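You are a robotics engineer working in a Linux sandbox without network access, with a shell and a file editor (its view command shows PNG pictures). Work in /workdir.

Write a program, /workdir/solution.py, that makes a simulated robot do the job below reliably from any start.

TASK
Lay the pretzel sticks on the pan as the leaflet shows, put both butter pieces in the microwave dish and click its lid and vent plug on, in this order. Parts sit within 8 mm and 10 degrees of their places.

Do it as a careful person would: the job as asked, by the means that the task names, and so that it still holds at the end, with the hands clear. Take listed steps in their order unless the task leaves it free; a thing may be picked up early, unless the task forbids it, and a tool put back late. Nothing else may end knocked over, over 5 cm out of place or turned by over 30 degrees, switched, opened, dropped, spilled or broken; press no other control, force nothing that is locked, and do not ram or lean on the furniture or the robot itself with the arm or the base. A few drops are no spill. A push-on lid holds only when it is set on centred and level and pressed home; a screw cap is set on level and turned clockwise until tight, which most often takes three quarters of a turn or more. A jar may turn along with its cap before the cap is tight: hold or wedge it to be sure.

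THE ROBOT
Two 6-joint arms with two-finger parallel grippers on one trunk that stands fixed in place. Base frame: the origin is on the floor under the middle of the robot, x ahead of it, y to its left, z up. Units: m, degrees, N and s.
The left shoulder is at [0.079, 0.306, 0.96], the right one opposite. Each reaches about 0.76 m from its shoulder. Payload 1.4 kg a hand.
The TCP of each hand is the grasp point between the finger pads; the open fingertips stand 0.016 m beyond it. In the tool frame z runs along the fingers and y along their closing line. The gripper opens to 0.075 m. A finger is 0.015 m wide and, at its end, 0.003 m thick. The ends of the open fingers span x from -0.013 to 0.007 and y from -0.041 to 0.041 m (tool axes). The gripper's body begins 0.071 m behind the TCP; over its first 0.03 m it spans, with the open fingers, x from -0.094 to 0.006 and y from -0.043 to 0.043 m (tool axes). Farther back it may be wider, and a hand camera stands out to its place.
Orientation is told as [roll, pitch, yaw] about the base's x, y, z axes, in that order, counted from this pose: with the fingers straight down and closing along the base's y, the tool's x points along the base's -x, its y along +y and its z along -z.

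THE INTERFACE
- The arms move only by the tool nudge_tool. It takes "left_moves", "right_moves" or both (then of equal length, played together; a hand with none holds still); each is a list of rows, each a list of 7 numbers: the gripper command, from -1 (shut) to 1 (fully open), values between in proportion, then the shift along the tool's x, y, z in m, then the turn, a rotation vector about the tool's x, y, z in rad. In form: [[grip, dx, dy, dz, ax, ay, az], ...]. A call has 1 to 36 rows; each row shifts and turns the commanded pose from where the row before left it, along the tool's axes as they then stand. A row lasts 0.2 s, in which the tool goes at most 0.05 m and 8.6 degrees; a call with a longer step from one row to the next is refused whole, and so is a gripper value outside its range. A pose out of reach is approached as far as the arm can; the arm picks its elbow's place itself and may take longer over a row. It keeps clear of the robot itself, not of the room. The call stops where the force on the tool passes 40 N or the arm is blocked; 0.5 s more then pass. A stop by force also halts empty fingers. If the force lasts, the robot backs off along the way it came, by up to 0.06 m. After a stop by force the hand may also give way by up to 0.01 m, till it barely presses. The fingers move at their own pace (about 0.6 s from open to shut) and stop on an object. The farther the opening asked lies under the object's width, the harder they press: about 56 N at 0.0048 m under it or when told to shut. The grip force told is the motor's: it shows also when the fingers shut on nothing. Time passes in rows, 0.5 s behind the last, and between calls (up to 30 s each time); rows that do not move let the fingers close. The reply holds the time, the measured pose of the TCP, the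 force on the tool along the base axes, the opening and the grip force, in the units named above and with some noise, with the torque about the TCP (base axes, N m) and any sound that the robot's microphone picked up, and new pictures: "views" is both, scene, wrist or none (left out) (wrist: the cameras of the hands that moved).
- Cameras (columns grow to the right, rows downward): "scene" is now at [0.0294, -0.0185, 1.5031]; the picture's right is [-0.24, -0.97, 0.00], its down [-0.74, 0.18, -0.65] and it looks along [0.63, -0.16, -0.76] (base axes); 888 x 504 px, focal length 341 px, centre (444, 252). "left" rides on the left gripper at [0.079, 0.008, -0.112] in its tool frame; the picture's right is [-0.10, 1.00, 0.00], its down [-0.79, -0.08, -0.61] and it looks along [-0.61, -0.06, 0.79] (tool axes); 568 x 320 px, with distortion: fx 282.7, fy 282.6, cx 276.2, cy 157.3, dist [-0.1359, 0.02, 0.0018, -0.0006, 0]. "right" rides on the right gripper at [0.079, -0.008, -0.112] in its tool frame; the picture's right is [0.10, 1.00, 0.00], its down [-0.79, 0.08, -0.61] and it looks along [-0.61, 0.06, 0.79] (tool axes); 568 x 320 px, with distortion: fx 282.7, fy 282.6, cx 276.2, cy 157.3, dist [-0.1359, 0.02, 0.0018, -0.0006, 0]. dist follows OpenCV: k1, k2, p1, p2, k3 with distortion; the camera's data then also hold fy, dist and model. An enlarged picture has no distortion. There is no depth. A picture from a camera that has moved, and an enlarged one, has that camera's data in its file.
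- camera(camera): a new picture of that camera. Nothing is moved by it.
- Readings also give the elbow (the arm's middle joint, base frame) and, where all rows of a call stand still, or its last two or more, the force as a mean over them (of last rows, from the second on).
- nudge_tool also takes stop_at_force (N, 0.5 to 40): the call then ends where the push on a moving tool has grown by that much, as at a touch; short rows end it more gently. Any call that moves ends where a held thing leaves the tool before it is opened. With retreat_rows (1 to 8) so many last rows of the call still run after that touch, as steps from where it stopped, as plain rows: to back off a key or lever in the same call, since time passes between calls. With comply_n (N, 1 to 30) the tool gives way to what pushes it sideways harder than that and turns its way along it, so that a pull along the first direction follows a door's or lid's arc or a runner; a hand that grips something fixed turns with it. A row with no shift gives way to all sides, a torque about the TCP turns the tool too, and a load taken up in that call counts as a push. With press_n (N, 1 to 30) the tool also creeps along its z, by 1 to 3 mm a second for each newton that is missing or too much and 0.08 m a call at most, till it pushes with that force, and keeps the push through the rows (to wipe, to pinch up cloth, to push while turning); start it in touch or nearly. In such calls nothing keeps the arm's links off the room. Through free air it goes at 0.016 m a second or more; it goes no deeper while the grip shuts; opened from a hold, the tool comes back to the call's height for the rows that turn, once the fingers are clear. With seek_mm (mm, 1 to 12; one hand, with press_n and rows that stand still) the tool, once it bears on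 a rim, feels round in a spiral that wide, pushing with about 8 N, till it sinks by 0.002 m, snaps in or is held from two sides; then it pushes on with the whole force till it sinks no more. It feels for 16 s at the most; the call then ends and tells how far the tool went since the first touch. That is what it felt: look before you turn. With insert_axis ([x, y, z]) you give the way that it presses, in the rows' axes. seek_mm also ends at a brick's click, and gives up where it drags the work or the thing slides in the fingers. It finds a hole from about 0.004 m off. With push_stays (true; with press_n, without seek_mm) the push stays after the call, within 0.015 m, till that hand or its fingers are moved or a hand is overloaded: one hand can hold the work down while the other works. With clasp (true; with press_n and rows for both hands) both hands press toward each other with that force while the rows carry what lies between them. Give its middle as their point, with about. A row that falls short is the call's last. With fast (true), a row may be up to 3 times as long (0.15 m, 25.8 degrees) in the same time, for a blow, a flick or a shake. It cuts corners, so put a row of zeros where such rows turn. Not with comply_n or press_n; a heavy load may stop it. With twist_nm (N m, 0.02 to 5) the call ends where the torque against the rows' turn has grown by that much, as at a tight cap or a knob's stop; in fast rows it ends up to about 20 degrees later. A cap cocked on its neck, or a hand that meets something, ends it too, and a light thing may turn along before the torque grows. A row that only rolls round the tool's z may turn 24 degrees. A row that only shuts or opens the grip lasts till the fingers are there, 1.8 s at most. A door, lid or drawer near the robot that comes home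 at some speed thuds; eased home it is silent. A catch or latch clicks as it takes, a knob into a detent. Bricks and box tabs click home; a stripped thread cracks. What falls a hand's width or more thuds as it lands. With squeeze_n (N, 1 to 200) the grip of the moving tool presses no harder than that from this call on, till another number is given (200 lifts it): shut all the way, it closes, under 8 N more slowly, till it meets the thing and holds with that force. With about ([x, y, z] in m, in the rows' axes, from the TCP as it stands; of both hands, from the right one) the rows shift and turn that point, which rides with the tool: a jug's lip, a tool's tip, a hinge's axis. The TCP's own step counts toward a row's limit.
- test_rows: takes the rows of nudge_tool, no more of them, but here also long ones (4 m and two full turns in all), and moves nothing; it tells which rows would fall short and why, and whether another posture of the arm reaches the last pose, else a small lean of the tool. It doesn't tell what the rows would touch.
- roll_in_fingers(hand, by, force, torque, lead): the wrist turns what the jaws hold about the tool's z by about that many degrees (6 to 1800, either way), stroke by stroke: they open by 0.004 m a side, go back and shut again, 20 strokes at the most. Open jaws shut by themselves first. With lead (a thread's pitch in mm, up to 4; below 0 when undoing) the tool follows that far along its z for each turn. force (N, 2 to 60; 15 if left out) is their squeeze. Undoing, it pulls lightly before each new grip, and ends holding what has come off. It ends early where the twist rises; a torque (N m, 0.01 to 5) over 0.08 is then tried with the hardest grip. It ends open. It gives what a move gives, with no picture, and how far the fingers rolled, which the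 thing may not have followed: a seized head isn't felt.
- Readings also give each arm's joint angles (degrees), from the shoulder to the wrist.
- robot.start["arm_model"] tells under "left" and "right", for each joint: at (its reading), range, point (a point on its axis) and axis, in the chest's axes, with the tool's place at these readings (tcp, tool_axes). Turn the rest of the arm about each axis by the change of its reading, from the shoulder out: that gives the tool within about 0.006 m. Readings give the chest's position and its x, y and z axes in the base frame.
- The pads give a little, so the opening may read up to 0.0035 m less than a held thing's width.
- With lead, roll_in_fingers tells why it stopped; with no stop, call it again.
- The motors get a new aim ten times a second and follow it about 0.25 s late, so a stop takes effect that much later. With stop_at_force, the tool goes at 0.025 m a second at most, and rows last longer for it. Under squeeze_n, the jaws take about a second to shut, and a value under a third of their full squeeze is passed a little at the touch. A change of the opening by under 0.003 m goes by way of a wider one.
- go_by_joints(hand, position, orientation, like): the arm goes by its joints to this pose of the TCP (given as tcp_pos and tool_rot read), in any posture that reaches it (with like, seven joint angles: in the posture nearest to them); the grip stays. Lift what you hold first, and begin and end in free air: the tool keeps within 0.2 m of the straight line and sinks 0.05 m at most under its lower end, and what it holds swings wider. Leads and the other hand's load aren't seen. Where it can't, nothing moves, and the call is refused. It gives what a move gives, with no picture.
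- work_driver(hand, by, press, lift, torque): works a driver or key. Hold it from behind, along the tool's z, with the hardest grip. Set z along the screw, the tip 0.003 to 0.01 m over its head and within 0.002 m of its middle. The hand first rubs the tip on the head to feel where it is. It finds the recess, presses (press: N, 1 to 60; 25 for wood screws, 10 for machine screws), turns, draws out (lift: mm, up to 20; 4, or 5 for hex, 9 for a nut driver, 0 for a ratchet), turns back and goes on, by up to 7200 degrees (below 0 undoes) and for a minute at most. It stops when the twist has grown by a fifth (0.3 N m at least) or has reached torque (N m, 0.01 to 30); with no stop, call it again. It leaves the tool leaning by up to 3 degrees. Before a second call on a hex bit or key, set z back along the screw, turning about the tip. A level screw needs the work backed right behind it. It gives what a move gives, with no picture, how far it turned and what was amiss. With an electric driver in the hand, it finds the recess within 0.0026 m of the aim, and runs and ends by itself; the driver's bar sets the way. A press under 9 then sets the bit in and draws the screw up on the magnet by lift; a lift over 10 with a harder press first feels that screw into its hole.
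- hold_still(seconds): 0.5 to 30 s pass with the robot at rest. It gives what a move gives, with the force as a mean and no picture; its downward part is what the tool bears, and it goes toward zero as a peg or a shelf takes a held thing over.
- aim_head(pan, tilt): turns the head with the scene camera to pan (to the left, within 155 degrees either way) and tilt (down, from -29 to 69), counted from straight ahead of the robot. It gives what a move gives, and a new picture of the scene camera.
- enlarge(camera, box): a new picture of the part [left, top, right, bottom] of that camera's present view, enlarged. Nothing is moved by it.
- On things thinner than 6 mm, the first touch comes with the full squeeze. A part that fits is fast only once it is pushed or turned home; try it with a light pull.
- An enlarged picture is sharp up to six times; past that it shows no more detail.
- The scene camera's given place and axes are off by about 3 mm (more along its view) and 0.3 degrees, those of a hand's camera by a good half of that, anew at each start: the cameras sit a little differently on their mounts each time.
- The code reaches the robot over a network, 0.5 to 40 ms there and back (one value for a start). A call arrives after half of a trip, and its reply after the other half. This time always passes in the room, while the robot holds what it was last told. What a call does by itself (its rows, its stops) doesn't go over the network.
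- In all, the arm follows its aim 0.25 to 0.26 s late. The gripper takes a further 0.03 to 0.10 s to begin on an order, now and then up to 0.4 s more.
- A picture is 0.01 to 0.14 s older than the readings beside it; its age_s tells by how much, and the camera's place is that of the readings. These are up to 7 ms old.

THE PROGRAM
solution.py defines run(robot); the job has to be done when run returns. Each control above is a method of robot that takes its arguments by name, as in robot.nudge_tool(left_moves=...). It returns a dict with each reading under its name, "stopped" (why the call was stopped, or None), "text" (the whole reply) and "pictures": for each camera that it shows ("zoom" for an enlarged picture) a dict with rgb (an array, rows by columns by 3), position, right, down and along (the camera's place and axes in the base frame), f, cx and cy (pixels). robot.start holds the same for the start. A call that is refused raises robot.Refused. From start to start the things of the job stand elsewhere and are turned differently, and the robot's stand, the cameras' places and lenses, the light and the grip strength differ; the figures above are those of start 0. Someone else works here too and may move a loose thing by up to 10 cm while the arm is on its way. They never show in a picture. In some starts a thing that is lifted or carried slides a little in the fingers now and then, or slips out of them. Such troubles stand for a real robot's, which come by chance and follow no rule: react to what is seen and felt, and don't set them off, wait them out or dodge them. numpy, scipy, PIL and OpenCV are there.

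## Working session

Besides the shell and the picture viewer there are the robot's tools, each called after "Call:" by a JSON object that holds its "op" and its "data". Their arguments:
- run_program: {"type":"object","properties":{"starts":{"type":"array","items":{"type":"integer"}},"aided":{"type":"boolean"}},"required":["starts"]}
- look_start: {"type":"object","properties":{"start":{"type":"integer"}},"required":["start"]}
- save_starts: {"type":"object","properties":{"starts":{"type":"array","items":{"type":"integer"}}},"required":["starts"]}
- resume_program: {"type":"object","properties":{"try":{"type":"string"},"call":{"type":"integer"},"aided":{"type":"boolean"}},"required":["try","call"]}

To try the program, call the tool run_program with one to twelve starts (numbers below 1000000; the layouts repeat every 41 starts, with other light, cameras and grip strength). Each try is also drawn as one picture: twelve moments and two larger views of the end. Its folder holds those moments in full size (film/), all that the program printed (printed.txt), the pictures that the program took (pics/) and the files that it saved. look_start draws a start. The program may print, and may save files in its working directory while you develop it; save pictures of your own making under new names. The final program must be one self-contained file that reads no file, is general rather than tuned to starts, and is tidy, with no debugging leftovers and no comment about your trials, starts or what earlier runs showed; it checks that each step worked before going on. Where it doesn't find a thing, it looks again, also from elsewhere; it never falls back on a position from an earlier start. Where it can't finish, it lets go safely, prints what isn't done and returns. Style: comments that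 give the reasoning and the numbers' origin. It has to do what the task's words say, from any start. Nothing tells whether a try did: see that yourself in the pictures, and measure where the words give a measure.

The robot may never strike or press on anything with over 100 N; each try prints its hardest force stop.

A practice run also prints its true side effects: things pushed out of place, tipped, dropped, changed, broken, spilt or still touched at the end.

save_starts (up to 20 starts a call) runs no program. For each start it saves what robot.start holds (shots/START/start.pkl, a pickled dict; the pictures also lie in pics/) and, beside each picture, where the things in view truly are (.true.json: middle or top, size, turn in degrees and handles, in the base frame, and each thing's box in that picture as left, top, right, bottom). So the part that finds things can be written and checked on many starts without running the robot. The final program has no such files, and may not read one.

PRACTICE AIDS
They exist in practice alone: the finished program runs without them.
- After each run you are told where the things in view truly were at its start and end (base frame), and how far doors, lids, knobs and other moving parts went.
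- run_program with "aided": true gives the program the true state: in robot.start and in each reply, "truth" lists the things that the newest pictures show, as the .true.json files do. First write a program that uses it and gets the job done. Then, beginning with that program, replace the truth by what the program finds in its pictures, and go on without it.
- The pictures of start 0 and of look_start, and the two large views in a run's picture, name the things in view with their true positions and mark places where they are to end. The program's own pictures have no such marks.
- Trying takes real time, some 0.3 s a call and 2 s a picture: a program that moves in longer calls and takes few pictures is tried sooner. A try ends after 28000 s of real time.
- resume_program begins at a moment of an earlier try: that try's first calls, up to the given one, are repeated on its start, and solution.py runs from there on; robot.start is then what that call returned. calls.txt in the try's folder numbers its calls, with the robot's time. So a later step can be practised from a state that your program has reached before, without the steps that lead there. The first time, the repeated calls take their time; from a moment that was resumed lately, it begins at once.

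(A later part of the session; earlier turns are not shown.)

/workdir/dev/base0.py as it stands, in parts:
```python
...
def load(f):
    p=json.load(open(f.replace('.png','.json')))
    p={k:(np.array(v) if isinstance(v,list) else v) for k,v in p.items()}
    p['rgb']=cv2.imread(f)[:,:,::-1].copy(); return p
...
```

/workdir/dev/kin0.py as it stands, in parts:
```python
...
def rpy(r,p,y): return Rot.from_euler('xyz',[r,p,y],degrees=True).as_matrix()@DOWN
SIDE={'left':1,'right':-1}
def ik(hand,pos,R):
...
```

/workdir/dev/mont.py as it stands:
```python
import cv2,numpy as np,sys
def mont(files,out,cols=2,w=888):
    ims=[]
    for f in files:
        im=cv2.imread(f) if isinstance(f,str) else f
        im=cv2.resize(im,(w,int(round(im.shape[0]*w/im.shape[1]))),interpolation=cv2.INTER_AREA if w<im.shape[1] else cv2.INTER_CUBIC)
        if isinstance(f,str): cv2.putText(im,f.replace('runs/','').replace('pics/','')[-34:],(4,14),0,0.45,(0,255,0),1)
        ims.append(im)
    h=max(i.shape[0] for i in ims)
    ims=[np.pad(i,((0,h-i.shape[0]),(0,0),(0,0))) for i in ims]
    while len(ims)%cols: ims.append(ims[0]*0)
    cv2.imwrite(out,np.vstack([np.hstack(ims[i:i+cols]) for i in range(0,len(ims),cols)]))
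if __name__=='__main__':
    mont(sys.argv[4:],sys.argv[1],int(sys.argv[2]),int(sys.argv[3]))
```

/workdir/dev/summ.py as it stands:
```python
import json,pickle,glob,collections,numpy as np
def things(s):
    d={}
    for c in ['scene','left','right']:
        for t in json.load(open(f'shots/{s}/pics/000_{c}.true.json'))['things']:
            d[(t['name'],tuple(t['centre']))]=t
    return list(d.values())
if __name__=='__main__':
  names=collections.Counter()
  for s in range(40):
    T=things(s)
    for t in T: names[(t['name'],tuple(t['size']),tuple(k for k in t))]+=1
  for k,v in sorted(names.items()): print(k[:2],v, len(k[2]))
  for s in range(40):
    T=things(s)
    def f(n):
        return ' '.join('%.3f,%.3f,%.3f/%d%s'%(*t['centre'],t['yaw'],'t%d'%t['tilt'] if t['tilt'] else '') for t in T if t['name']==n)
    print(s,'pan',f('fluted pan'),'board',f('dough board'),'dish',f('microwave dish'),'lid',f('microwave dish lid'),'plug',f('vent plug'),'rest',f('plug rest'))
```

Call:
{"op": "run_program", "data": {"starts": [14,17,8,0], "aided": true}}

```text
start 14: the program ran to its end; ended at 95 s after 53 calls; force stops 0; side effects: none; picture: runs/007_start14/film.png
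truly, at the start (base frame, m): fluted pan middle [0.47, -0.005, 0.734], turned -90.0 degrees; salted pretzel stick middle [0.46, 0.489, 0.751], turned 0.0 degrees; rye pretzel stick middle [0.329, 0.034, 0.737], turned 92.0 degrees; salted pretzel stick middle [0.464, 0.442, 0.751], turned -1.0 degrees; rye pretzel stick middle [0.337, 0.39, 0.737], turned 101.0 degrees; salted pretzel stick middle [0.456, 0.254, 0.751], turned 1.0 degrees; rye pretzel stick middle [0.452, 0.157, 0.737], turned -180.0 degrees; salted pretzel stick middle [0.479, 0.353, 0.751], turned 0.0 degrees; microwave dish middle [0.441, -0.286, 0.748], turned -88.0 degrees; whole butter stick middle [0.31, -0.317, 0.746], turned 99.0 degrees; half butter stick middle [0.664, -0.048, 0.741], turned 36.0 degrees; microwave dish lid middle [0.545, -0.305, 0.737], turned -90.0 degrees; vent plug middle [0.33, 0.264, 0.736], turned -127.0 degrees; plug rest middle [0.327, -0.11, 0.731], turned -90.0 degrees; butter board middle [0.348, -0.303, 0.728], turned -94.0 degrees; dough board middle [0.46, 0.348, 0.732], turned -90.0 degrees
truly, at the end (base frame, m): fluted pan middle [0.47, -0.005, 0.734], turned -90.0 degrees; salted pretzel stick middle [0.46, 0.489, 0.751], turned 0.0 degrees; rye pretzel stick middle [0.329, 0.034, 0.737], turned 92.0 degrees; salted pretzel stick middle [0.464, 0.442, 0.751], turned -1.0 degrees; rye pretzel stick middle [0.337, 0.39, 0.737], turned 101.0 degrees; salted pretzel stick middle [0.456, 0.254, 0.751], turned 1.0 degrees; rye pretzel stick middle [0.452, 0.157, 0.737], turned -180.0 degrees; salted pretzel stick middle [0.479, 0.353, 0.751], turned 0.0 degrees; microwave dish middle [0.441, -0.286, 0.748], turned -88.0 degrees; whole butter stick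 middle [0.31, -0.317, 0.746], turned 99.0 degrees; half butter stick middle [0.664, -0.048, 0.741], turned 36.0 degrees; microwave dish lid middle [0.545, -0.305, 0.737], turned -90.0 degrees; vent plug middle [0.33, 0.264, 0.736], turned -127.0 degrees; caddy handle middle [0.342, -0.555, 0.751], turned 0.0 degrees; caddy slat middle [0.397, -0.55, 0.753], turned -90.0 degrees; caddy end board middle [0.489, -0.55, 0.837], turned 0.0 degrees

start 17: the program ran to its end; ended at 92 s after 53 calls; force stops 0; side effects: none; picture: runs/007_start17/film.png
truly, at the start (base frame, m): fluted pan middle [0.482, -0.107, 0.734], turned -86.0 degrees; salted pretzel stick middle [0.472, 0.399, 0.751], turned -1.0 degrees; rye pretzel stick middle [0.469, 0.211, 0.751], turned -2.0 degrees; salted pretzel stick middle [0.314, 0.231, 0.737], turned -119.0 degrees; rye pretzel stick middle [0.416, 0.343, 0.751], turned -4.0 degrees; salted pretzel stick middle [0.463, 0.164, 0.751], turned 0.0 degrees; rye pretzel stick middle [0.444, 0.054, 0.737], turned 4.0 degrees; salted pretzel stick middle [0.472, 0.258, 0.751], turned -2.0 degrees; microwave dish middle [0.452, -0.424, 0.748], turned -90.0 degrees; whole butter stick middle [0.315, -0.421, 0.747], turned 77.0 degrees; half butter stick middle [0.326, -0.315, 0.747], turned -88.0 degrees; microwave dish lid middle [0.545, -0.405, 0.737], turned -90.0 degrees; vent plug middle [0.316, -0.096, 0.736], turned 125.0 degrees; plug rest middle [0.327, -0.21, 0.731], turned -90.0 degrees; butter board middle [0.329, -0.392, 0.728], turned -88.0 degrees; dough board middle [0.469, 0.258, 0.732], turned -91.0 degrees
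truly, at the end (base frame, m): fluted pan middle [0.482, -0.107, 0.734], turned -86.0 degrees; salted pretzel stick middle [0.472, 0.399, 0.751], turned -1.0 degrees; rye pretzel stick middle [0.469, 0.211, 0.751], turned -2.0 degrees; salted pretzel stick middle [0.314, 0.231, 0.737], turned -119.0 degrees; rye pretzel stick middle [0.416, 0.343, 0.751], turned -4.0 degrees; salted pretzel stick middle [0.463, 0.164, 0.751], turned 0.0 degrees; rye pretzel stick middle [0.444, 0.054, 0.737], turned 4.0 degrees; salted pretzel stick middle [0.472, 0.258, 0.751], turned -2.0 degrees; microwave dish middle [0.452, -0.424, 0.748], turned -90.0 degrees; whole butter stick middle [0.315, -0.421, 0.747], turned 77.0 degrees; half butter stick middle [0.326, -0.315, 0.747], turned -88.0 degrees; microwave dish lid middle [0.545, -0.405, 0.737], turned -90.0 degrees; vent plug middle [0.316, -0.096, 0.736], turned 125.0 degrees; caddy handle middle [0.342, -0.655, 0.751], turned 0.0 degrees; butter board middle [0.329, -0.392, 0.728], turned -88.0 degrees; caddy slat middle [0.397, -0.65, 0.753], turned -90.0 degrees

start 8: the program ran to its end; ended at 85 s after 53 calls; force stops 0; side effects: none; picture: runs/007_start8/film.png
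truly, at the start (base frame, m): fluted pan middle [0.418, -0.157, 0.734], turned -86.0 degrees; salted pretzel stick middle [0.43, 0.337, 0.751], turned -8.0 degrees; rye pretzel stick middle [0.404, 0.151, 0.751], turned -9.0 degrees; salted pretzel stick middle [0.427, 0.29, 0.751], turned -9.0 degrees; rye pretzel stick middle [0.411, 0.245, 0.751], turned -7.0 degrees; salted pretzel stick middle [0.392, 0.105, 0.751], turned -7.0 degrees; rye pretzel stick middle [0.253, 0.034, 0.737], turned 98.0 degrees; salted pretzel stick middle [0.412, 0.197, 0.751], turned -9.0 degrees; microwave dish middle [0.39, -0.46, 0.748], turned -87.0 degrees; whole butter stick middle [0.25, -0.523, 0.746], turned 69.0 degrees; half butter stick middle [0.29, -0.378, 0.747], turned -90.0 degrees; microwave dish lid middle [0.495, -0.455, 0.737], turned -90.0 degrees; vent plug middle [0.234, -0.433, 0.736], turned 86.0 degrees; plug rest middle [0.277, -0.26, 0.731], turned -90.0 degrees; butter board middle [0.29, -0.455, 0.728], turned -90.0 degrees; dough board middle [0.409, 0.197, 0.732], turned -98.0 degrees
truly, at the end (base frame, m): fluted pan middle [0.418, -0.157, 0.734], turned -86.0 degrees; salted pretzel stick middle [0.43, 0.337, 0.751], turned -8.0 degrees; rye pretzel stick middle [0.404, 0.151, 0.751], turned -9.0 degrees; salted pretzel stick middle [0.427, 0.29, 0.751], turned -9.0 degrees; rye pretzel stick middle [0.411, 0.245, 0.751], turned -7.0 degrees; salted pretzel stick middle [0.392, 0.105, 0.751], turned -7.0 degrees; rye pretzel stick middle [0.253, 0.034, 0.737], turned 98.0 degrees; salted pretzel stick middle [0.412, 0.197, 0.751], turned -9.0 degrees; microwave dish middle [0.39, -0.46, 0.748], turned -87.0 degrees; whole butter stick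 middle [0.25, -0.523, 0.746], turned 69.0 degrees; half butter stick middle [0.29, -0.378, 0.747], turned -90.0 degrees; microwave dish lid middle [0.495, -0.455, 0.737], turned -90.0 degrees; vent plug middle [0.234, -0.433, 0.736], turned 86.0 degrees; butter board middle [0.29, -0.455, 0.728], turned -90.0 degrees; caddy handle middle [0.292, -0.705, 0.751], turned 0.0 degrees; caddy slat middle [0.347, -0.7, 0.753], turned -90.0 degrees

start 0: the program ran to its end; ended at 97 s after 53 calls; force stops 0; side effects: none; picture: runs/007_start0/film.png
truly, at the start (base frame, m): fluted pan middle [0.531, -0.096, 0.734], turned -91.0 degrees; salted pretzel stick middle [0.465, 0.412, 0.751], turned 12.0 degrees; rye pretzel stick middle [0.533, 0.212, 0.751], turned -1.0 degrees; salted pretzel stick middle [0.535, 0.353, 0.751], turned -1.0 degrees; rye pretzel stick middle [0.415, 0.302, 0.746], turned -1.0 degrees; salted pretzel stick middle [0.381, -0.075, 0.737], turned 97.0 degrees; rye pretzel stick middle [0.525, 0.156, 0.751], turned 172.0 degrees; salted pretzel stick middle [0.534, 0.259, 0.751], turned 0.0 degrees; microwave dish middle [0.496, -0.404, 0.748], turned -92.0 degrees; whole butter stick middle [0.396, -0.437, 0.747], turned -95.0 degrees; half butter stick middle [0.391, -0.332, 0.747], turned 82.0 degrees; microwave dish lid middle [0.595, -0.405, 0.737], turned -90.0 degrees; vent plug middle [0.33, -0.319, 0.736], turned 46.0 degrees; plug rest middle [0.377, -0.21, 0.731], turned -90.0 degrees; dough board middle [0.532, 0.259, 0.732], turned -90.0 degrees; butter board middle [0.399, -0.392, 0.728], turned -95.0 degrees
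truly, at the end (base frame, m): fluted pan middle [0.531, -0.096, 0.734], turned -91.0 degrees; salted pretzel stick middle [0.465, 0.412, 0.751], turned 12.0 degrees; rye pretzel stick middle [0.533, 0.212, 0.751], turned -1.0 degrees; salted pretzel stick middle [0.535, 0.353, 0.751], turned -1.0 degrees; rye pretzel stick middle [0.415, 0.302, 0.746], turned -1.0 degrees; salted pretzel stick middle [0.381, -0.075, 0.737], turned 97.0 degrees; rye pretzel stick middle [0.525, 0.156, 0.751], turned 172.0 degrees; salted pretzel stick middle [0.534, 0.259, 0.751], turned 0.0 degrees; microwave dish middle [0.496, -0.404, 0.748], turned -92.0 degrees; whole butter stick middle [0.396, -0.437, 0.747], turned -95.0 degrees; half butter stick middle [0.391, -0.332, 0.747], turned 82.0 degrees; microwave dish lid middle [0.595, -0.405, 0.737], turned -90.0 degrees; vent plug middle [0.33, -0.319, 0.736], turned 46.0 degrees; caddy handle middle [0.392, -0.655, 0.751], turned 0.0 degrees; butter board middle [0.399, -0.392, 0.728], turned -95.0 degrees; caddy slat middle [0.447, -0.65, 0.753], turned -90.0 degrees
```

```bash
cd /workdir; ls runs; grep -c stopped runs/007*/log.txt; du -sh runs/007_start14; python3 dev/mont.py pics/a.png 2 888 runs/007_start14/pics/*zoom.png runs/007_start17/pics/00[45]_zoom.png runs/007_start0/pics/00[46]_zoom.png
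```

```text
002_start1
004_start25
004_start4
005_start25
006_start4
007_start0
007_start14
007_start17
007_start8
runs/007_start0/log.txt:0
runs/007_start14/log.txt:0
runs/007_start17/log.txt:0
runs/007_start8/log.txt:0
47M	runs/007_start14
```

View /workdir/pics/a.png

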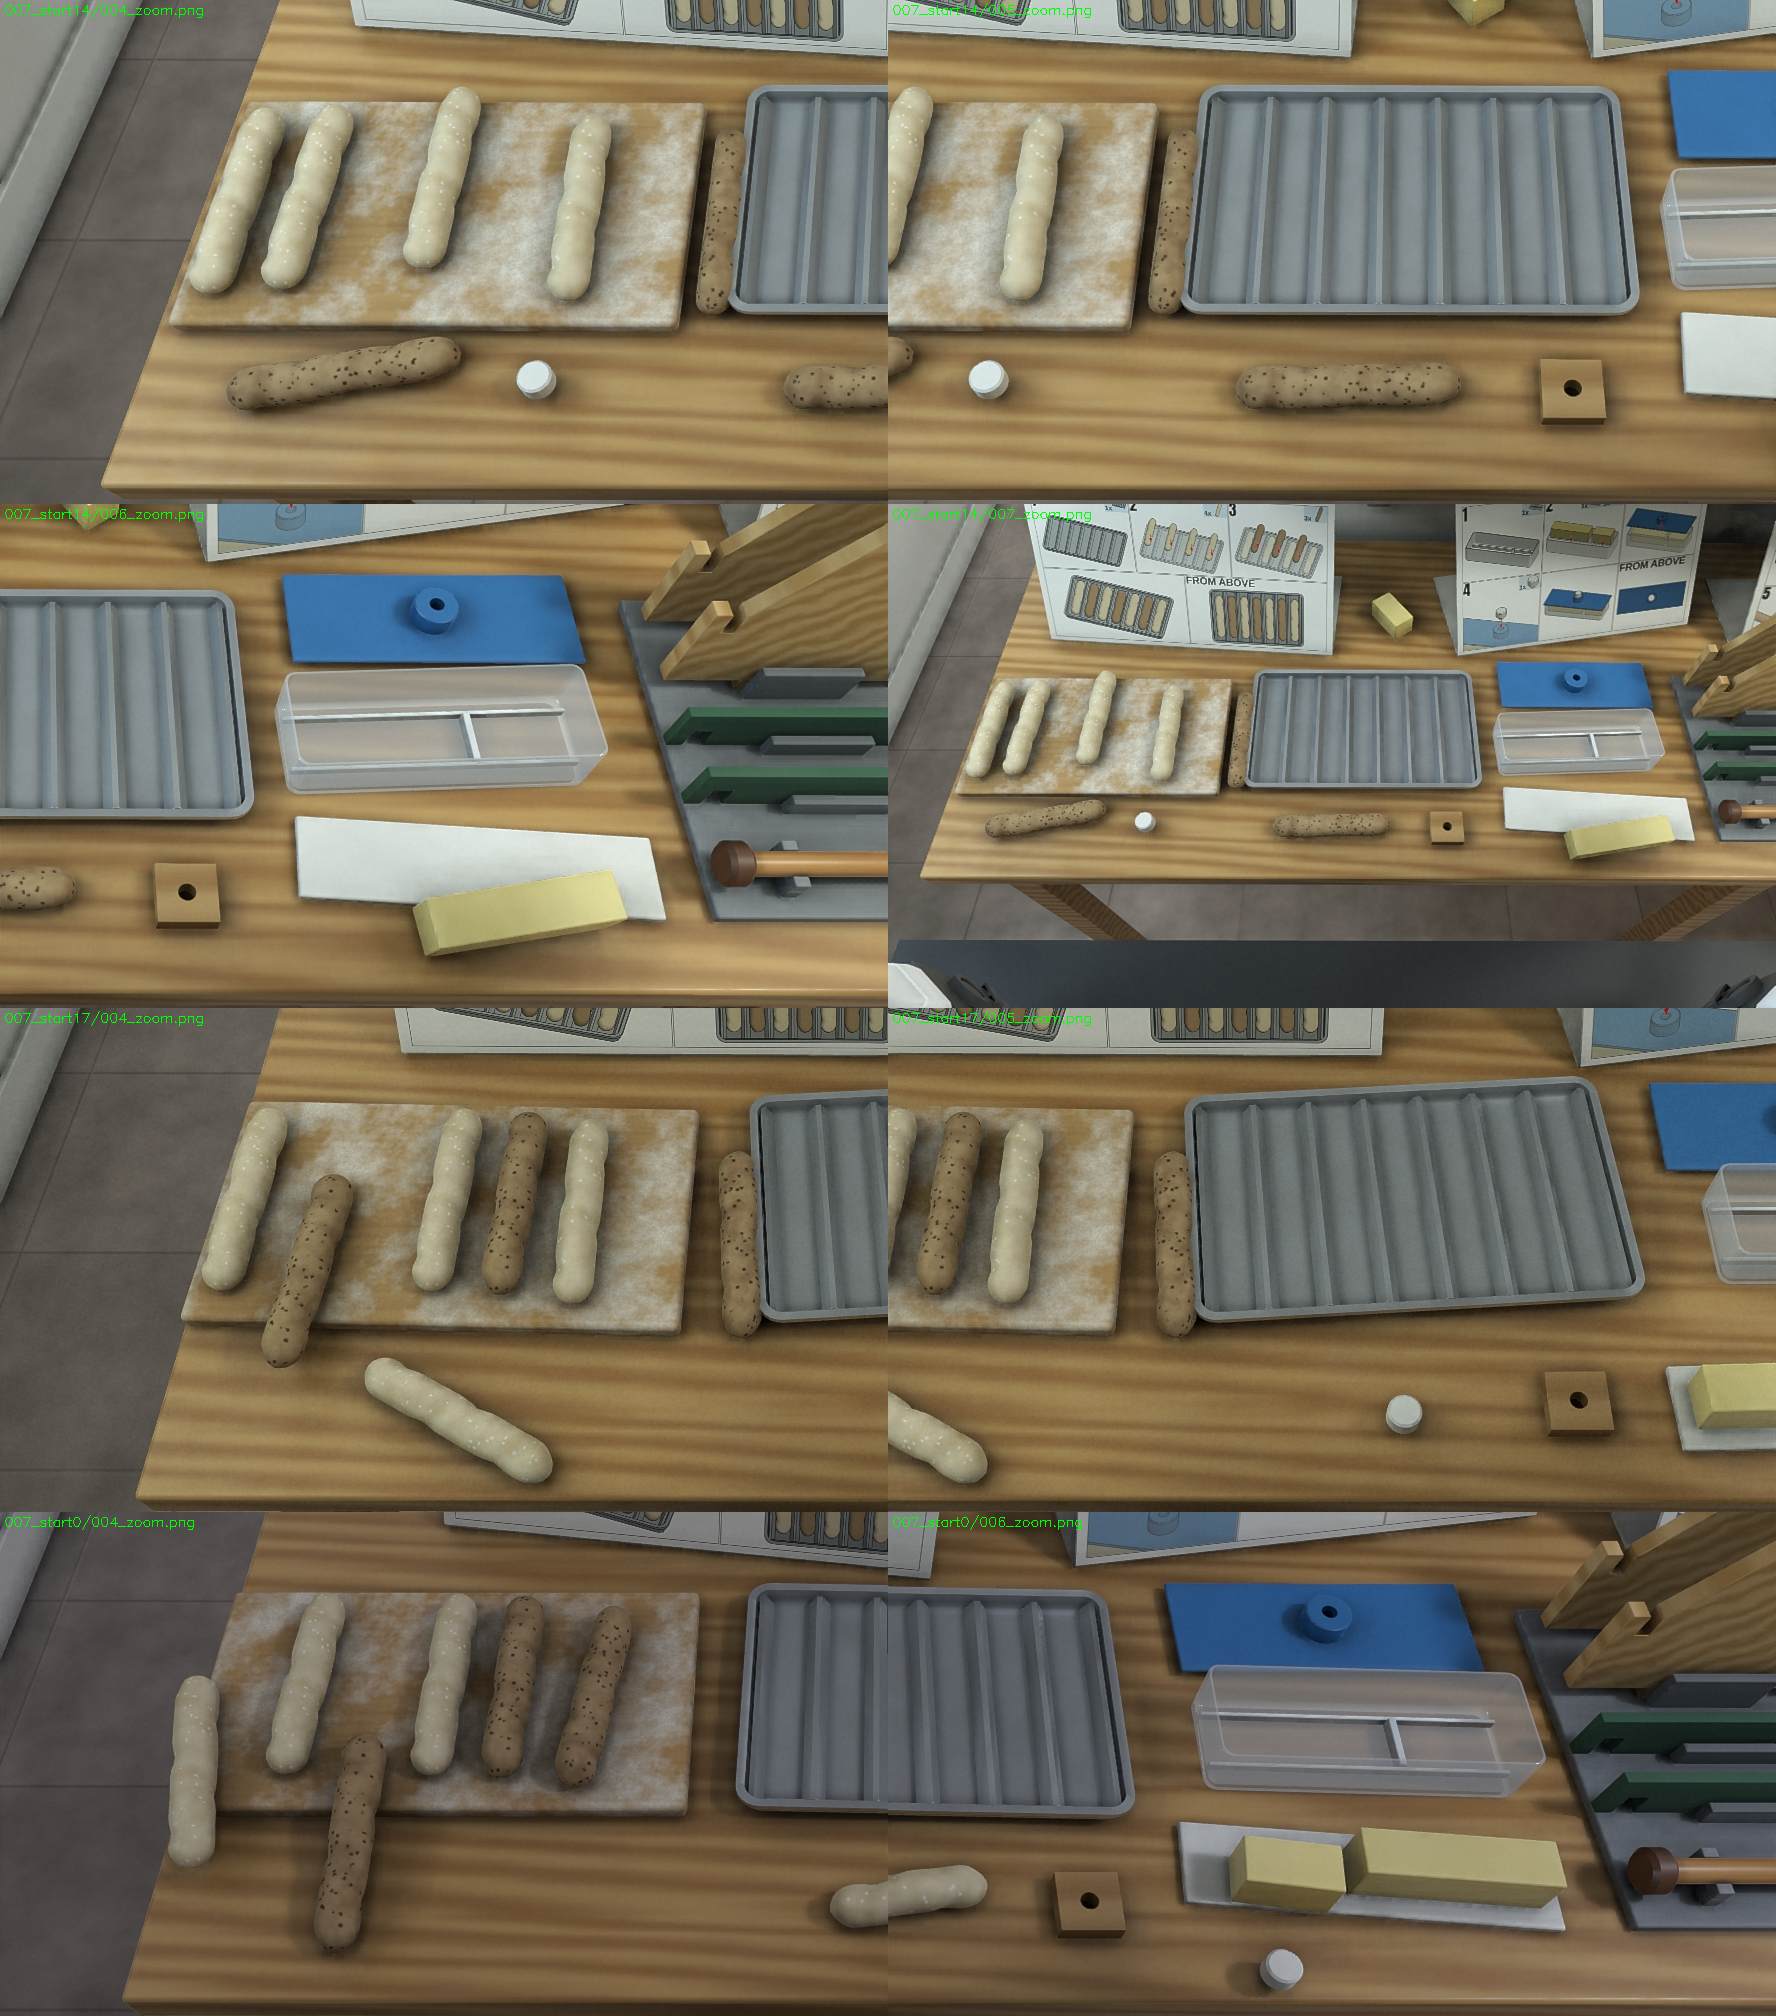

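```bash
cd /workdir; cat > dev/vis0.py <<'E'
import numpy as np, cv2, pickle, json
from scipy.spatial.transform import Rotation as Rot
np.set_printoptions(precision=2,suppress=True,linewidth=200)
def rotvec(v): return cv2.Rodrigues(np.array(v,float))[0]
def logrot(R): return Rot.from_matrix(R).as_rotvec()
def pose(p=(0,0,0),R=np.eye(3)):
    T=np.eye(4); T[:3,:3]=R; T[:3,3]=p; return T
def apply(T,X): return np.asarray(X)@T[:3,:3].T+T[:3,3]
inv=np.linalg.inv
def moved(T,t): return pose(T[:3,3]+t[:3],rotvec(t[3:])@T[:3,:3])
def gap(A,B): return np.r_[A[:3,3]-B[:3,3],logrot(A[:3,:3]@B[:3,:3].T)]
U=np.array([1e3]*3+[57.296]*3)
class View:
    def __init__(s,p):
        s.rgb=p['rgb']; s.T=pose(p['position'],Rot.from_matrix(np.c_[p['right'],p['down'],p['along']]).as_matrix())
        s.f=np.array([p['f'],p.get('fy',p['f'])]); s.c=np.array([p['cx'],p['cy']])-OFF; s.dist=p.get('dist',np.zeros(5))
        l=np.log(cv2.GaussianBlur(s.rgb.astype(np.float32),(0,0),.7)+8)
        s.tone=np.dstack([l[...,1],l[...,0]-l[...,1],l[...,1]-l[...,2]])
    def project(s,X):
        d=(np.asarray(X)-s.T[:3,3])@s.T[:3,:3]; z=np.maximum(d[...,2],1e-3); x=d[...,0]/z; y=d[...,1]/z
        k1,k2,p1,p2,k3=s.dist; r=x*x+y*y; g=1+r*(k1+r*(k2+r*k3))
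        return np.stack([x*g+2*p1*x*y+p2*(r+2*x*x),y*g+p1*(r+2*y*y)+2*p2*x*y],-1)*s.f+s.c
    def sample(s,im,uv):
        uv=np.clip(uv,-9,9e3).astype(np.float32)
        return cv2.remap(im,uv[...,0],uv[...,1],cv2.INTER_LINEAR,borderMode=cv2.BORDER_CONSTANT,borderValue=(np.nan,)*3)
OFF=0.5
def seg(a,b,out,cue,step=.008):
    a=np.array(a,float);b=np.array(b,float);n=max(2,int(np.linalg.norm(b-a)/step)); t=(np.arange(n)+.5)/n
    return np.hstack([a+t[:,None]*(b-a),np.tile(np.r_[(b-a)/np.linalg.norm(b-a),out,cue],(n,1))])
def pan(par):
    hx,hy,zr,pitch,w,zt,wb,zb=par; E=[]; c=[0,-.5,-.8]
    for s in (-1,1):
        E+=[seg([s*hx,-.135,zr],[s*hx,.135,zr],[s,0,0],c,.005),seg([-.072,s*hy,zr],[.072,s*hy,zr],[0,s,0],c,.005)]
    n=sum(map(len,E))
    for k in np.arange(-2.5,3):
        for s in (-1,1):
            E.append(seg([-.07,k*pitch+s*w,zt],[.07,k*pitch+s*w,zt],[0,s,0],[3,0,0],.012))
    return np.vstack(E),n
def search(v,E,T,R):
    P=apply(T,E[:,:3]); u=v.project(P); t=v.project(P+1e-4*E[:,3:6]@T[:3,:3].T)-u; t/=np.linalg.norm(t,axis=1)[:,None]+1e-12
    n=np.c_[-t[:,1],t[:,0]]; o=v.project(P+1e-4*E[:,6:9]@T[:3,:3].T)-u; n*=np.sign((n*o).sum(1))[:,None]
    s=np.arange(-R-1,R+1.01,.5)
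    pr=sum(v.sample(v.tone,u[:,None]+s[None,:,None]*n[:,None]+k*t[:,None]) for k in (-1.5,0,1.5))/3
    g=((pr[:,:-4]-pr[:,4:])*E[:,None,9:]).sum(2); s=s[2:-2]
    if hasattr(v,'free'): g*=v.sample(v.free,u[:,None]+s[None,:,None]*n[:,None])
    return P,u,n,s,np.nan_to_num(np.clip(g,0,None))
def fit(v,E,T0,B,sig,x=None):
    x=np.zeros(B.shape[1]) if x is None else x
    for sg in sig:
        T=moved(T0,B@x); P,u,n,s,g=search(v,E,T,np.ceil(2.5*sg+1))
        pk=(g[:,1:-1]>=g[:,:-2])&(g[:,1:-1]>g[:,2:]); gg=g[:,1:-1]
        sub=s[1:-1]+.25*(g[:,:-2]-g[:,2:])/np.minimum(g[:,:-2]-2*gg+g[:,2:],-1e-9)
        sc=pk*gg**2/(gg**2+.08**2)*np.exp(-np.clip(sub,-99,99)**2/(2*sg*sg)); k=sc.argmax(1); i=np.arange(len(k)); w=sc[i,k]; r=np.where(w>0,sub[i,k],0)
        J=np.stack([((v.project(apply(moved(T,1e-3*b),E[:,:3]))-u)*n).sum(1)*1e3 for b in B.T],1)
        W=w/(sg*sg); H=J.T@(J*W[:,None])+np.eye(len(x)); dx=np.linalg.solve(H,J.T@(W*r)-x); x=x+dx
    return moved(T0,B@x),x,H,(u+n*r[:,None],n,w),np.sqrt((w*(r-J@dx)**2).sum()/w.sum())
def draw(v,E,T,k=1):
    im=cv2.resize(v.rgb[:,:,::-1],None,fx=k,fy=k,interpolation=cv2.INTER_CUBIC)
    for u in v.project(apply(T,E[:,:3])):
        if abs(u).max()<2e3: cv2.circle(im,tuple((((u+.5)*k-.5)*16).astype(int)),10,(0,0,255),-1,cv2.LINE_AA,4)
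    return im
E
cat > dev/c1.py <<'E'
import sys; sys.path.insert(0,'dev')
from vis0 import *
from mont import mont
from summ import things
from kin0 import rpy
par=[.092,.1535,.017,.041,.002,.0125,.0075,.002]
E,n0=pan(par); out={}
for s in (14,17,8,0):
    L=pickle.load(open(f'runs/007_start{s}/log.pkl','rb')); t=[t for t in things(s) if t['name']=='fluted pan'][0]
    T0=pose([*t['centre'][:2],.725],rotvec([0,0,np.radians(t['yaw']+90)]))
    v=View([r for r in L if r.get('pictures') and 'zoom' in r['pictures']][1]['pictures']['zoom'])
    T,x,H,m,rms=fit(v,E,T0,np.diag([.01]*3+[.01]*3),[8,5,3,2,1.5,1,1]); print(s,'scene',gap(T,T0)*U,rms)
    T0=moved(T0,np.r_[0,0,0,0,0,gap(T,T0)[5]])
    ims=[];out[s]=[]
    for r in L:
        if 'hand' not in r or not r['pictures']: continue
        h=r['hand']; v=View(r['pictures'][h]); tool=pose(r[h+'_tcp_pos'],rpy(*r[h+'_tool_rot']))
        l=v.tone[...,0]; dark=(l<np.percentile(l[:130],50)-.55)&(np.abs(v.tone[...,1]+v.tone[...,2])<.3); dark[:105]=0
        v.free=1-cv2.dilate(cv2.morphologyEx(dark.astype(np.float32),cv2.MORPH_OPEN,np.ones((4,4))),np.ones((11,11)))
        d=T0[:3,3]-tool[:3,3]; B=np.diag([.006]*3+[.06]*3)
        for k in range(3): B[:3,3+k]=np.cross(B[3:,3+k],d)
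        T,x,H,m,rms=fit(v,E[:n0],T0,B,[20,15,10,7,4,3,2])
        T,x,H,m,rms=fit(v,E,T0,B,[3,3,2,2,1.5,1,1,1],x)
        true=T0@inv(T)@tool; q=np.array(r[h+'_joint angles'])[[0,1,3,4,5,6]]
        e=gap(true,tool)*U
        if s==14 and len(ims)%2==0: print(h[0],q.round(),e,'sd',np.sqrt(np.diag(inv(H)))*[6,6,6,3.4,3.4,3.4],'%.2f %.0f'%(rms,m[2].sum()))
        ims.append(draw(v,E,T)); 
        out[s].append(dict(h=h,q=q,tool=tool,true=true,m=m,T0=T0,cp=r['cp'],cR=r['cR'],pic=dict(r['pictures'][h],rgb=r['pictures'][h]['rgb'][:4,:4]),rms=rms))
    mont(ims[::4][:9],f'pics/c{s}.png',3,568)
pickle.dump(out,open('dev/cal.pkl','wb'))
E
python3 dev/c1.py
```

```text
14 scene [-1.16  5.33  9.52  0.54 -0.76  0.18] 0.4157083611617758
l [ 43.  35.  92.  46. 100. -13.] [-1.33  9.82 -3.94 -1.04  2.71  0.9 ] sd [0.27 0.33 0.65 0.13 0.18 0.12] 0.38 145
l [ 28.  12. 109.  33.  93.  28.] [-5.88  4.5  -3.1  -1.13  1.97 -0.07] sd [2.3  0.58 0.73 0.16 0.36 0.2 ] 0.38 176
l [28. 42. 86. 44. 79. 31.] [-1.95  5.92 -0.65 -1.35  2.32  0.6 ] sd [0.2  0.23 0.46 0.11 0.15 0.08] 0.26 180
l [ 34.  44.  79.  51.  99. -29.] [-2.51  7.17 -4.84 -1.54  2.46  0.76] sd [0.64 0.28 0.72 0.14 0.33 0.12] 0.38 117
l [37. 28. 84. 52. 90. 36.] [-0.45  5.15 -1.93 -0.36  2.88  0.63] sd [0.47 0.66 0.51 0.16 0.17 0.1 ] 0.39 223
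l [ 48.  51.  63.  54. 100.  75.] [ 0.72  8.33 -7.14 -0.03  2.67  0.93] sd [0.24 0.32 0.38 0.12 0.12 0.09] 0.32 188
l [43. 29. 86. 53. 86. 66.] [ 1.73  7.29 -3.33 -0.21  2.8   0.93] sd [0.43 0.89 0.79 0.21 0.2  0.12] 0.31 193
l [46. 45. 47. 77. 96. 70.] [ 2.18  3.28 -5.52  0.27  2.98  1.07] sd [0.83 0.88 0.72 0.19 0.22 0.13] 0.35 220
l [ 45.  48.  43.  81. 110.  46.] [-2.28  4.18 -6.58 -0.33  2.33  1.18] sd [2.38 0.8  0.67 0.17 0.47 0.16] 0.36 175
l [32. 32. 99. 31. 91.  5.] [-3.37  6.62 -3.37 -1.03  2.4   0.16] sd [0.26 0.27 0.52 0.15 0.14 0.1 ] 0.39 157
r [ 25.  22. 103.  39.  80. -30.] [ 0.74  3.39 -3.22  0.93 -1.74  0.76] sd [0.48 0.34 0.71 0.12 0.18 0.11] 0.40 176
r [34. 38. 73. 53. 93. 43.] [-1.82  2.26 -2.01  1.06 -1.16  0.84] sd [1.62 0.52 0.39 0.14 0.39 0.14] 0.35 167
r [30. 31. 90. 47. 92. 24.] [ 0.65  1.19 -3.47  1.24 -1.19  0.59] sd [0.44 0.35 0.44 0.12 0.16 0.1 ] 0.31 220
r [36. 34. 93. 39. 95.  1.] [ 0.01  2.79 -2.27  1.1  -0.85  0.83] sd [0.26 0.28 0.37 0.11 0.13 0.09] 0.27 196
r [47. 56. 52. 62. 94. 37.] [ 0.07  2.89 -2.58  1.09 -0.3   0.33] sd [0.26 0.34 0.39 0.11 0.13 0.1 ] 0.40 179
r [ 29.  24. 108.  39.  92.   5.] [ 0.69  2.87 -3.63  1.13 -1.3   0.58] sd [0.43 0.39 1.02 0.19 0.16 0.13] 0.32 163
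r [ 38.  52.  54.  67. 107.  44.] [-0.03  1.57 -3.48  1.3  -0.47  0.45] sd [1.38 0.41 0.29 0.12 0.36 0.13] 0.39 158
r [26. 28. 77. 64. 86. 24.] [ 3.77  0.82 -2.68  1.24 -0.66  1.09] sd [1.91 0.74 0.71 0.18 0.35 0.16] 0.33 201
r [37. 46. 82. 53. 85. 45.] [-0.8   2.31 -3.39  1.42 -1.24  0.69] sd [0.22 0.44 0.46 0.17 0.16 0.11] 0.26 121
r [30. 46. 71. 52. 96. 18.] [-0.07  2.07 -3.04  1.3  -0.9   0.8 ] sd [0.7  0.24 0.28 0.1  0.22 0.13] 0.34 178
17 scene [-0.42 -0.8   1.72  0.45 -1.2  -0.17] 0.2838330977649243
8 scene [-1.12  1.01  6.54  0.18 -0.59 -0.33] 0.2818595967980129
0 scene [ 0.63  2.26  5.83  0.19 -0.42 -0.17] 0.2564587308305896
```

View /workdir/pics/c14.png

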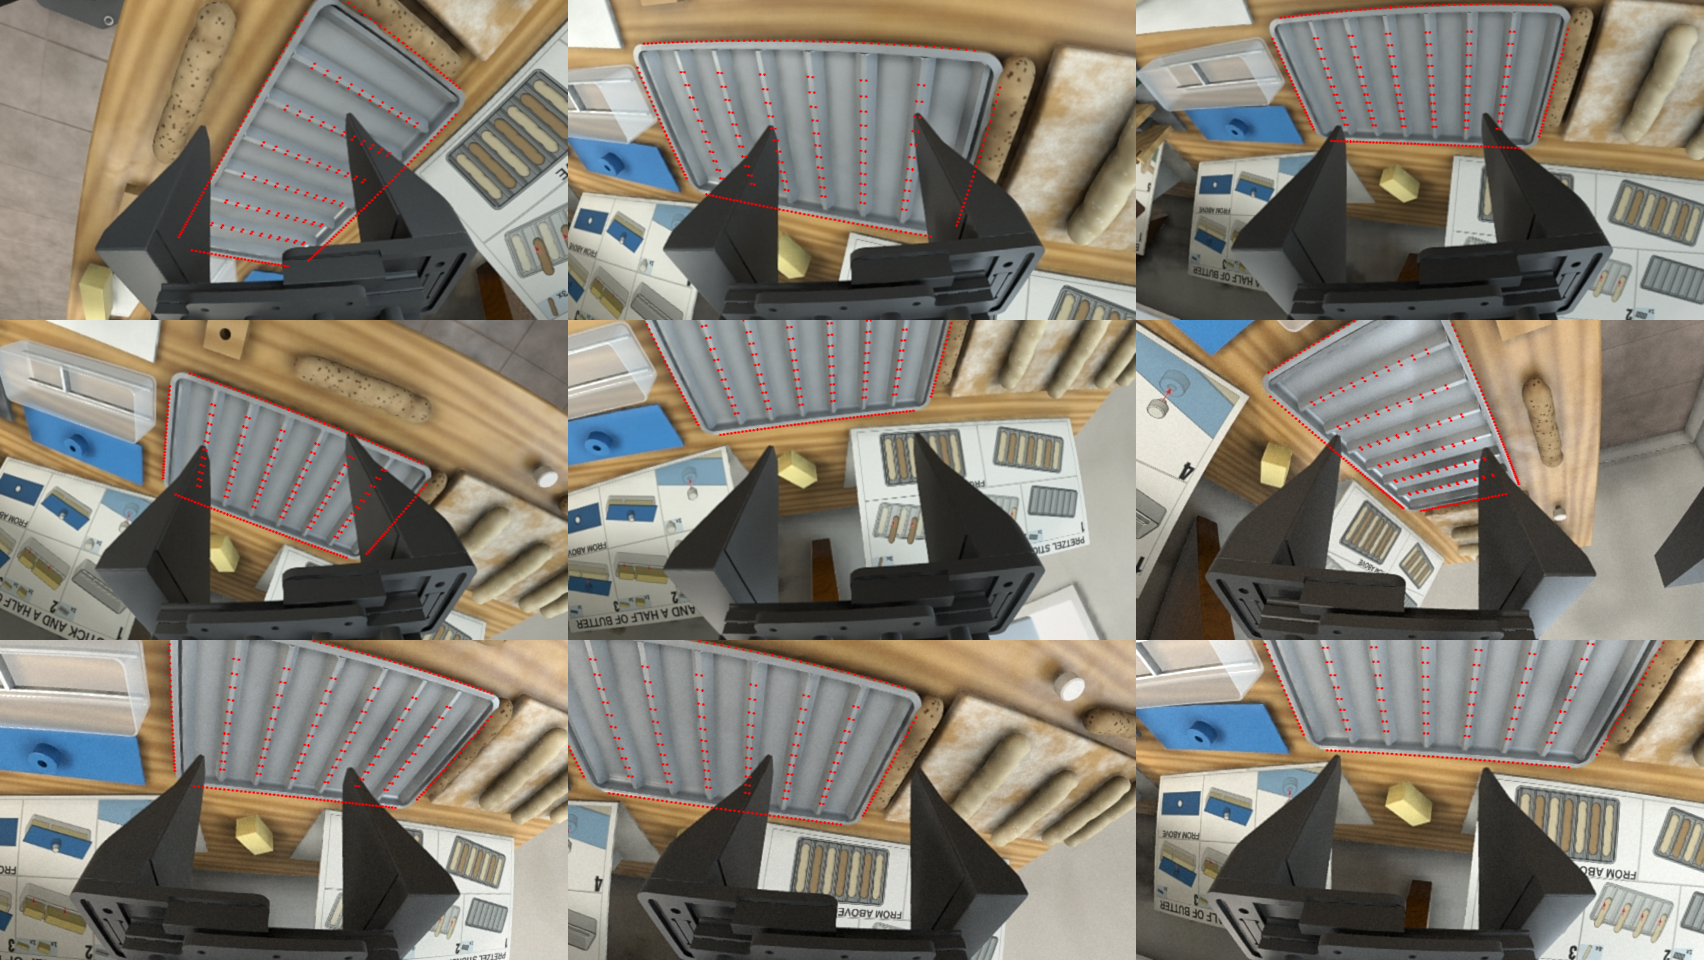

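```bash
cd /workdir; cat > dev/c2.py <<'E'
import sys; sys.path.insert(0,'dev')
from vis0 import *
import vis0
from kin0 import ik,SIDE
D=pickle.load(open('dev/cal.pkl','rb'))
def chain(h,q):
    s=SIDE[h]; pts=np.array([[.06,0,0],[.08,0,0],[.08,0,.264],[.325,0,.324],[.325,0,.25],[.325,0,.25]])+[0,.3*s,.96]
    ax=np.array([[0,0,-s],[0,1,0],[0,1,0],[0,1,0],[s,0,0],[0,0,s]]); T=np.eye(4);P=[];A=[]
    for p,a,d in zip(pts,ax,np.radians(q-[0,0,90,90,90,0])):
        P.append(apply(T,p));A.append(T[:3,:3]@a);R=rotvec(a*d);T=T@pose(p-R@p,R)
    return np.array(P),np.array(A),T@pose([.281,.3*s,1.0437],np.diag([-1,1,-1]))
par0=np.array([.092,.1535,.017,.041,.002,.0125,.0075,.002])
def blocks(o):
    P,A,T=chain(o['h'],o['q']); t=o['tool'][:3,3]; R=o['tool'][:3,:3]
    J=np.vstack([np.cross(A,t-P).T,A.T])
    com=[(1,(P[1]+P[2])/2,1.4),(2,(P[2]+P[3])/2,1.0),(3,(P[3]+P[4])/2,.45),(4,P[4],.35),(5,t+R@[-.03,0,-.1],.7)]
    tau=np.array([sum(A[j]@np.cross(c-P[j],[0,0,-9.8*m]) for k,c,m in com if k>=j) for j in range(6)])
    qc=ik(o['h'],o['cp'],o['cR'])[0]-o['q']; o['tau']=tau;o['qc']=qc;o['J']=J
    base=np.eye(6); base[:3,3:]=np.cross(np.eye(3),t-P[0]).T
    cam=np.zeros((6,6)); cam[:3,:3]=R;cam[3:,3:]=R; cam[:3,3:]=np.cross(R.T,-R@[.079,0,-.113]).T
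    link=np.zeros((6,2)); link[:3,0]=(P[2]-P[1])/.264; link[:3,1]=(P[3]-P[2])/.252
    return dict(off=J*.03,cam=cam*([.002]*3+[.004]*3),sag=(J*tau)[:,1:5]*[.003,.003,.01,.01],back=J*np.tanh(qc/.15)*.003,base=base*[.001,.001,.001,.003,.003,.003],link=link*.002,gain=J*np.radians(o['q']-[35,40,80,50,90,0])*.02,gs=(J*np.tanh(tau/.03))[:,3:]*.01)
for s in D:
  for o in D[s]:
    v=View(o['pic']); uv,n,w=o['m']
    def res(true,par): return ((v.project(apply(o['tool']@inv(true)@o['T0'],pan(par)[0][:,:3]))-uv)*n).sum(1)*np.sqrt(w)
    r=res(o['true'],par0); o['r']=r
    o['Jp']=np.stack([(res(moved(o['true'],e*1e-5),par0)-r)*1e5 for e in np.eye(6)],1)
    o['Jg']=np.stack([(res(o['true'],par0+e*1e-5)-r)*1e5 for e in np.eye(8)[[0,1,2,3,4,5]]],1)
    o['e']=gap(o['true'],o['tool']); o['B']=blocks(o)
G=[[o for o in D[s] if o['h']==h and o['rms']<.5 and o['m'][2].sum()>100] for s in D for h in SIDE]
print([len(g) for g in G],'floor',sum((o['r']**2).sum() for g in G for o in g))
for g in G: print(np.mean([o['e'] for o in g],0)*U,np.std([o['e'] for o in g],0)*U)
def solve(keys,show=False):
    n=sum(G[0][0]['B'][k].shape[1] for k in keys); N=6+n*len(G); H=np.eye(N)*.3;b=np.zeros(N);rows=[]
    for i,g in enumerate(G):
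        for o in g:
            A=np.zeros((len(o['r']),N)); A[:,:6]=o['Jg']*.002; A[:,6+i*n:6+i*n+n]=o['Jp']@np.hstack([o['B'][k] for k in keys]); y=o['Jp']@o['e']-o['r']
            H+=A.T@A;b+=A.T@y;rows.append((A,y,o))
    x=np.linalg.solve(H,b); d=np.array([np.linalg.lstsq(o['Jp'],y-A@x,rcond=None)[0] for A,y,o in rows])
    print(keys,'%.0f'%sum(((A@x-y)**2).sum() for A,y,o in rows),'floor %.0f'%sum(((A@x-y+o['Jp']@e)**2).sum() for (A,y,o),e in zip(rows,d)),np.median(abs(d),0)*1.48*U,(par0[:6]+x[:6]*.002)*1e3)
    if show: print(x[6:].reshape(len(G),-1))
    return x,d,rows
if __name__=='__main__':
  for k in ([],['sag'],['back'],['base'],['link'],['gain'],['gs'],['sag','gs'],['sag','back'],['sag','gs','back'],['sag','gs','back','base','link','gain']): solve(['off','cam']+k)
  solve(['off','cam','sag','back','gs'],True)
E
python3 dev/c2.py
```

```text
[20, 20, 20, 20, 20, 20, 20, 20] floor 2811.9862865418118
[-1.33  6.95 -4.49 -0.73  2.46  0.67] [2.35 2.02 1.88 0.54 0.36 0.33]
[ 0.13  2.08 -2.67  1.23 -0.86  0.68] [1.29 0.91 0.97 0.2  0.4  0.17]
[-1.88  3.96 -4.03 -0.79  1.77  0.96] [0.89 1.6  1.48 0.25 0.33 0.21]
[ 3.84 -5.26 -4.86 -0.36  2.56  0.41] [1.52 2.18 1.57 0.52 0.28 0.21]
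[ -2.08 -10.97  -4.21  -3.78  -0.44   3.3 ] [2.05 3.18 2.87 0.51 0.81 0.33]
[ 4.97 -0.53 -5.94 -2.16 -0.22  1.1 ] [1.64 1.17 1.01 0.23 0.4  0.36]
[-1.9   1.31 -3.6  -1.38  0.58  3.04] [1.22 1.96 0.99 0.39 0.49 0.23]
[ 2.59 -4.11 -4.18 -2.33  1.75  0.82] [1.71 2.7  1.39 0.44 0.28 0.22]
['off', 'cam'] 54490 floor 2435 [1.75 1.53 1.47 0.42 0.43 0.3 ] [ 93.65 156.57  14.87  41.72   2.22  10.49]
['off', 'cam', 'sag'] 43775 floor 2528 [1.48 1.48 1.49 0.29 0.48 0.32] [ 93.68 156.87  12.77  41.82   2.23   8.26]
['off', 'cam', 'back'] 37727 floor 2408 [1.57 1.33 1.33 0.43 0.38 0.3 ] [ 93.38 156.07  16.8   41.59   2.21  12.37]
['off', 'cam', 'base'] 31942 floor 2247 [0.77 0.99 0.77 0.18 0.25 0.18] [ 93.48 155.36  18.65  41.34   2.19  14.62]
['off', 'cam', 'link'] 45986 floor 2732 [1.63 1.45 1.85 0.32 0.48 0.31] [ 93.51 156.99  12.51  41.86   2.23   7.91]
['off', 'cam', 'gain'] 36354 floor 2671 [1.22 1.38 1.04 0.31 0.4  0.3 ] [ 91.4  153.2   16.09  40.81   2.18  11.94]
['off', 'cam', 'gs'] 36669 floor 2483 [1.62 1.45 1.41 0.42 0.39 0.34] [ 93.41 156.25  12.6   41.61   2.21   8.33]
['off', 'cam', 'sag', 'gs'] 29033 floor 2500 [1.37 1.52 1.24 0.26 0.47 0.33] [ 93.6  156.65  12.84  41.73   2.22   8.46]
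['off', 'cam', 'sag', 'back'] 29819 floor 2471 [1.28 1.3  1.27 0.34 0.42 0.27] [ 93.33 156.17  14.78  41.63   2.22  10.27]
['off', 'cam', 'sag', 'gs', 'back'] 19980 floor 2444 [1.25 1.15 1.13 0.28 0.37 0.27] [ 93.2  155.86  14.73  41.53   2.21  10.32]
['off', 'cam', 'sag', 'gs', 'back', 'base', 'link', 'gain'] 7981 floor 2241 [0.58 0.53 0.78 0.14 0.23 0.12] [ 91.67 152.21  15.44  40.49   2.15  11.55]
['off', 'cam', 'sag', 'back', 'gs'] 19980 floor 2444 [1.25 1.15 1.13 0.28 0.37 0.27] [ 93.2  155.86  14.73  41.53   2.21  10.32]
[[ -0.9    0.72  -0.57   0.04  -1.5   -0.12   1.09   0.17  -4.04   0.01  -0.69  -0.76   0.01   1.78  -1.83   1.3   -0.96  -0.5   -0.25  -0.28  -0.07   0.47  -0.05  -0.19   0.76]
 [  0.03  -1.34   1.45  -0.96  -0.36  -0.15   1.88  -0.31   2.17   0.33  -0.39  -0.9    0.71  -1.46   1.    -0.76  -0.15   0.05   0.07  -0.24  -0.68   0.59   0.12   0.28  -0.37]
 [ -0.57  -0.46   1.29  -0.27  -1.13   0.15   1.68   0.52  -1.23   0.69   0.02  -1.01   0.45  -1.34   0.4    2.17  -0.6   -0.07  -0.03   0.03  -0.06  -0.44   0.18   0.08   0.67]
 [ -0.45   1.86  -1.03   1.11  -0.46  -0.46  -0.3   -0.43  -1.93   0.27  -0.18   0.56  -0.55  -0.18   1.19 -10.45  -0.85  -0.31  -0.1    0.17  -1.06  -0.69  -0.03   0.54   0.01]
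 [ -0.01  -0.93   1.52  -3.42  -1.08   2.09   2.11  -0.38   0.67  -0.36  -4.89  -0.53   0.5   -0.21  -1.33   1.71  -0.69   0.08  -0.04  -0.33  -0.71   1.62   3.86  -0.19  -0.01]
 [  0.25   0.99  -0.52   0.47   0.94  -0.63  -0.12   0.51   1.04   1.6   -0.26  -0.03  -0.28  -0.5    0.59   4.02  -1.19  -0.12  -0.13  -0.2   -0.29   0.34   0.1   -0.28   0.08]
 [ -0.25  -1.02   1.58  -1.01  -0.33   1.87   2.15   0.44  -1.98   1.06   0.41   0.52   0.66  -0.87  -0.     2.74  -0.87  -0.19  -0.13  -0.07  -0.31   0.1    0.01   0.02   0.37]
 [  0.02   2.17  -2.29   1.66   0.85  -0.07  -0.64  -0.46  -0.9   -0.87   0.72  -2.41  -0.83   1.46  -0.43  -0.36  -1.    -0.04   0.17  -0.35  -1.11  -0.15   0.43  -0.51  -0.15]]
```

```bash
cd /workdir; cat > dev/c3.py <<'E'
from c2 import *
for g in G:
  for o in g:
    B=o['B']; B['Base']=B['base']*8; B['Cam']=B['cam']*8; J=o['J']; q=np.radians(o['q'])
    B['sin']=np.hstack([J*np.sin(q),J*np.cos(q)])*.02; B['sin2']=np.hstack([J*np.sin(2*q),J*np.cos(2*q)])*.01; B['Link']=B['link']*3
    B['lin']=J*o['qc']*.01
    P,A,T=chain(o['h'],o['q']);t=o['tool'][:3,3]
    tx=[(P[2]-P[1])/.264,(P[3]-P[2])/.252]; B['twist']=np.array([np.r_[np.cross(a,t-p),a] for a,p in zip(tx,P[1:])]+[np.r_[np.cross(np.cross(a,A[1]),t-p),np.cross(a,A[1])] for a,p in zip(tx,P[2:])]+[np.r_[A[1]*.3,0,0,0]]).T*.01
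for k in (['Base'],['Cam'],['Base','Cam'],['Base','back'],['Base','back','sag'],['Base','back','sag','gs'],['Base','lin','sag','gs'],['Base','lin','back','sag','gs'],['Base','back','sag','gs','gain'],['Base','back','sag','gs','Link'],['Base','back','sag','gs','Cam'],['Base','back','sag','gs','twist'],['Base','back','sag','gs','sin'],['Base','back','lin','sag','gs','sin','sin2','twist','Cam','Link']): solve(['off','cam']+k)
x,d,rows=solve(['off','cam','Base','sag','back','gs'],True)
for (A,y,o),e in list(zip(rows,d))[80:100]:
    Jq=o['Jp']@o['J']; dq=np.linalg.solve(Jq.T@Jq+np.eye(6)/.003**2,Jq.T@(y-A@x))
    print(o['q'].round(),o['qc'],o['tau'][3:],np.degrees(dq))
E
cd /workdir; PYTHONPATH=dev python3 dev/c3.py | tail -n +10
```

```text
Traceback (most recent call last):
  File "/workdir/dev/c3.py", line 1, in <module>
    from c2 import *
  File "/workdir/dev/c2.py", line 2, in <module>
    from vis0 import *
  File "/workdir/dev/vis0.py", line 1, in <module>
    import numpy as np, cv2, pickle, json
ModuleNotFoundError: No module named 'cv2'
```

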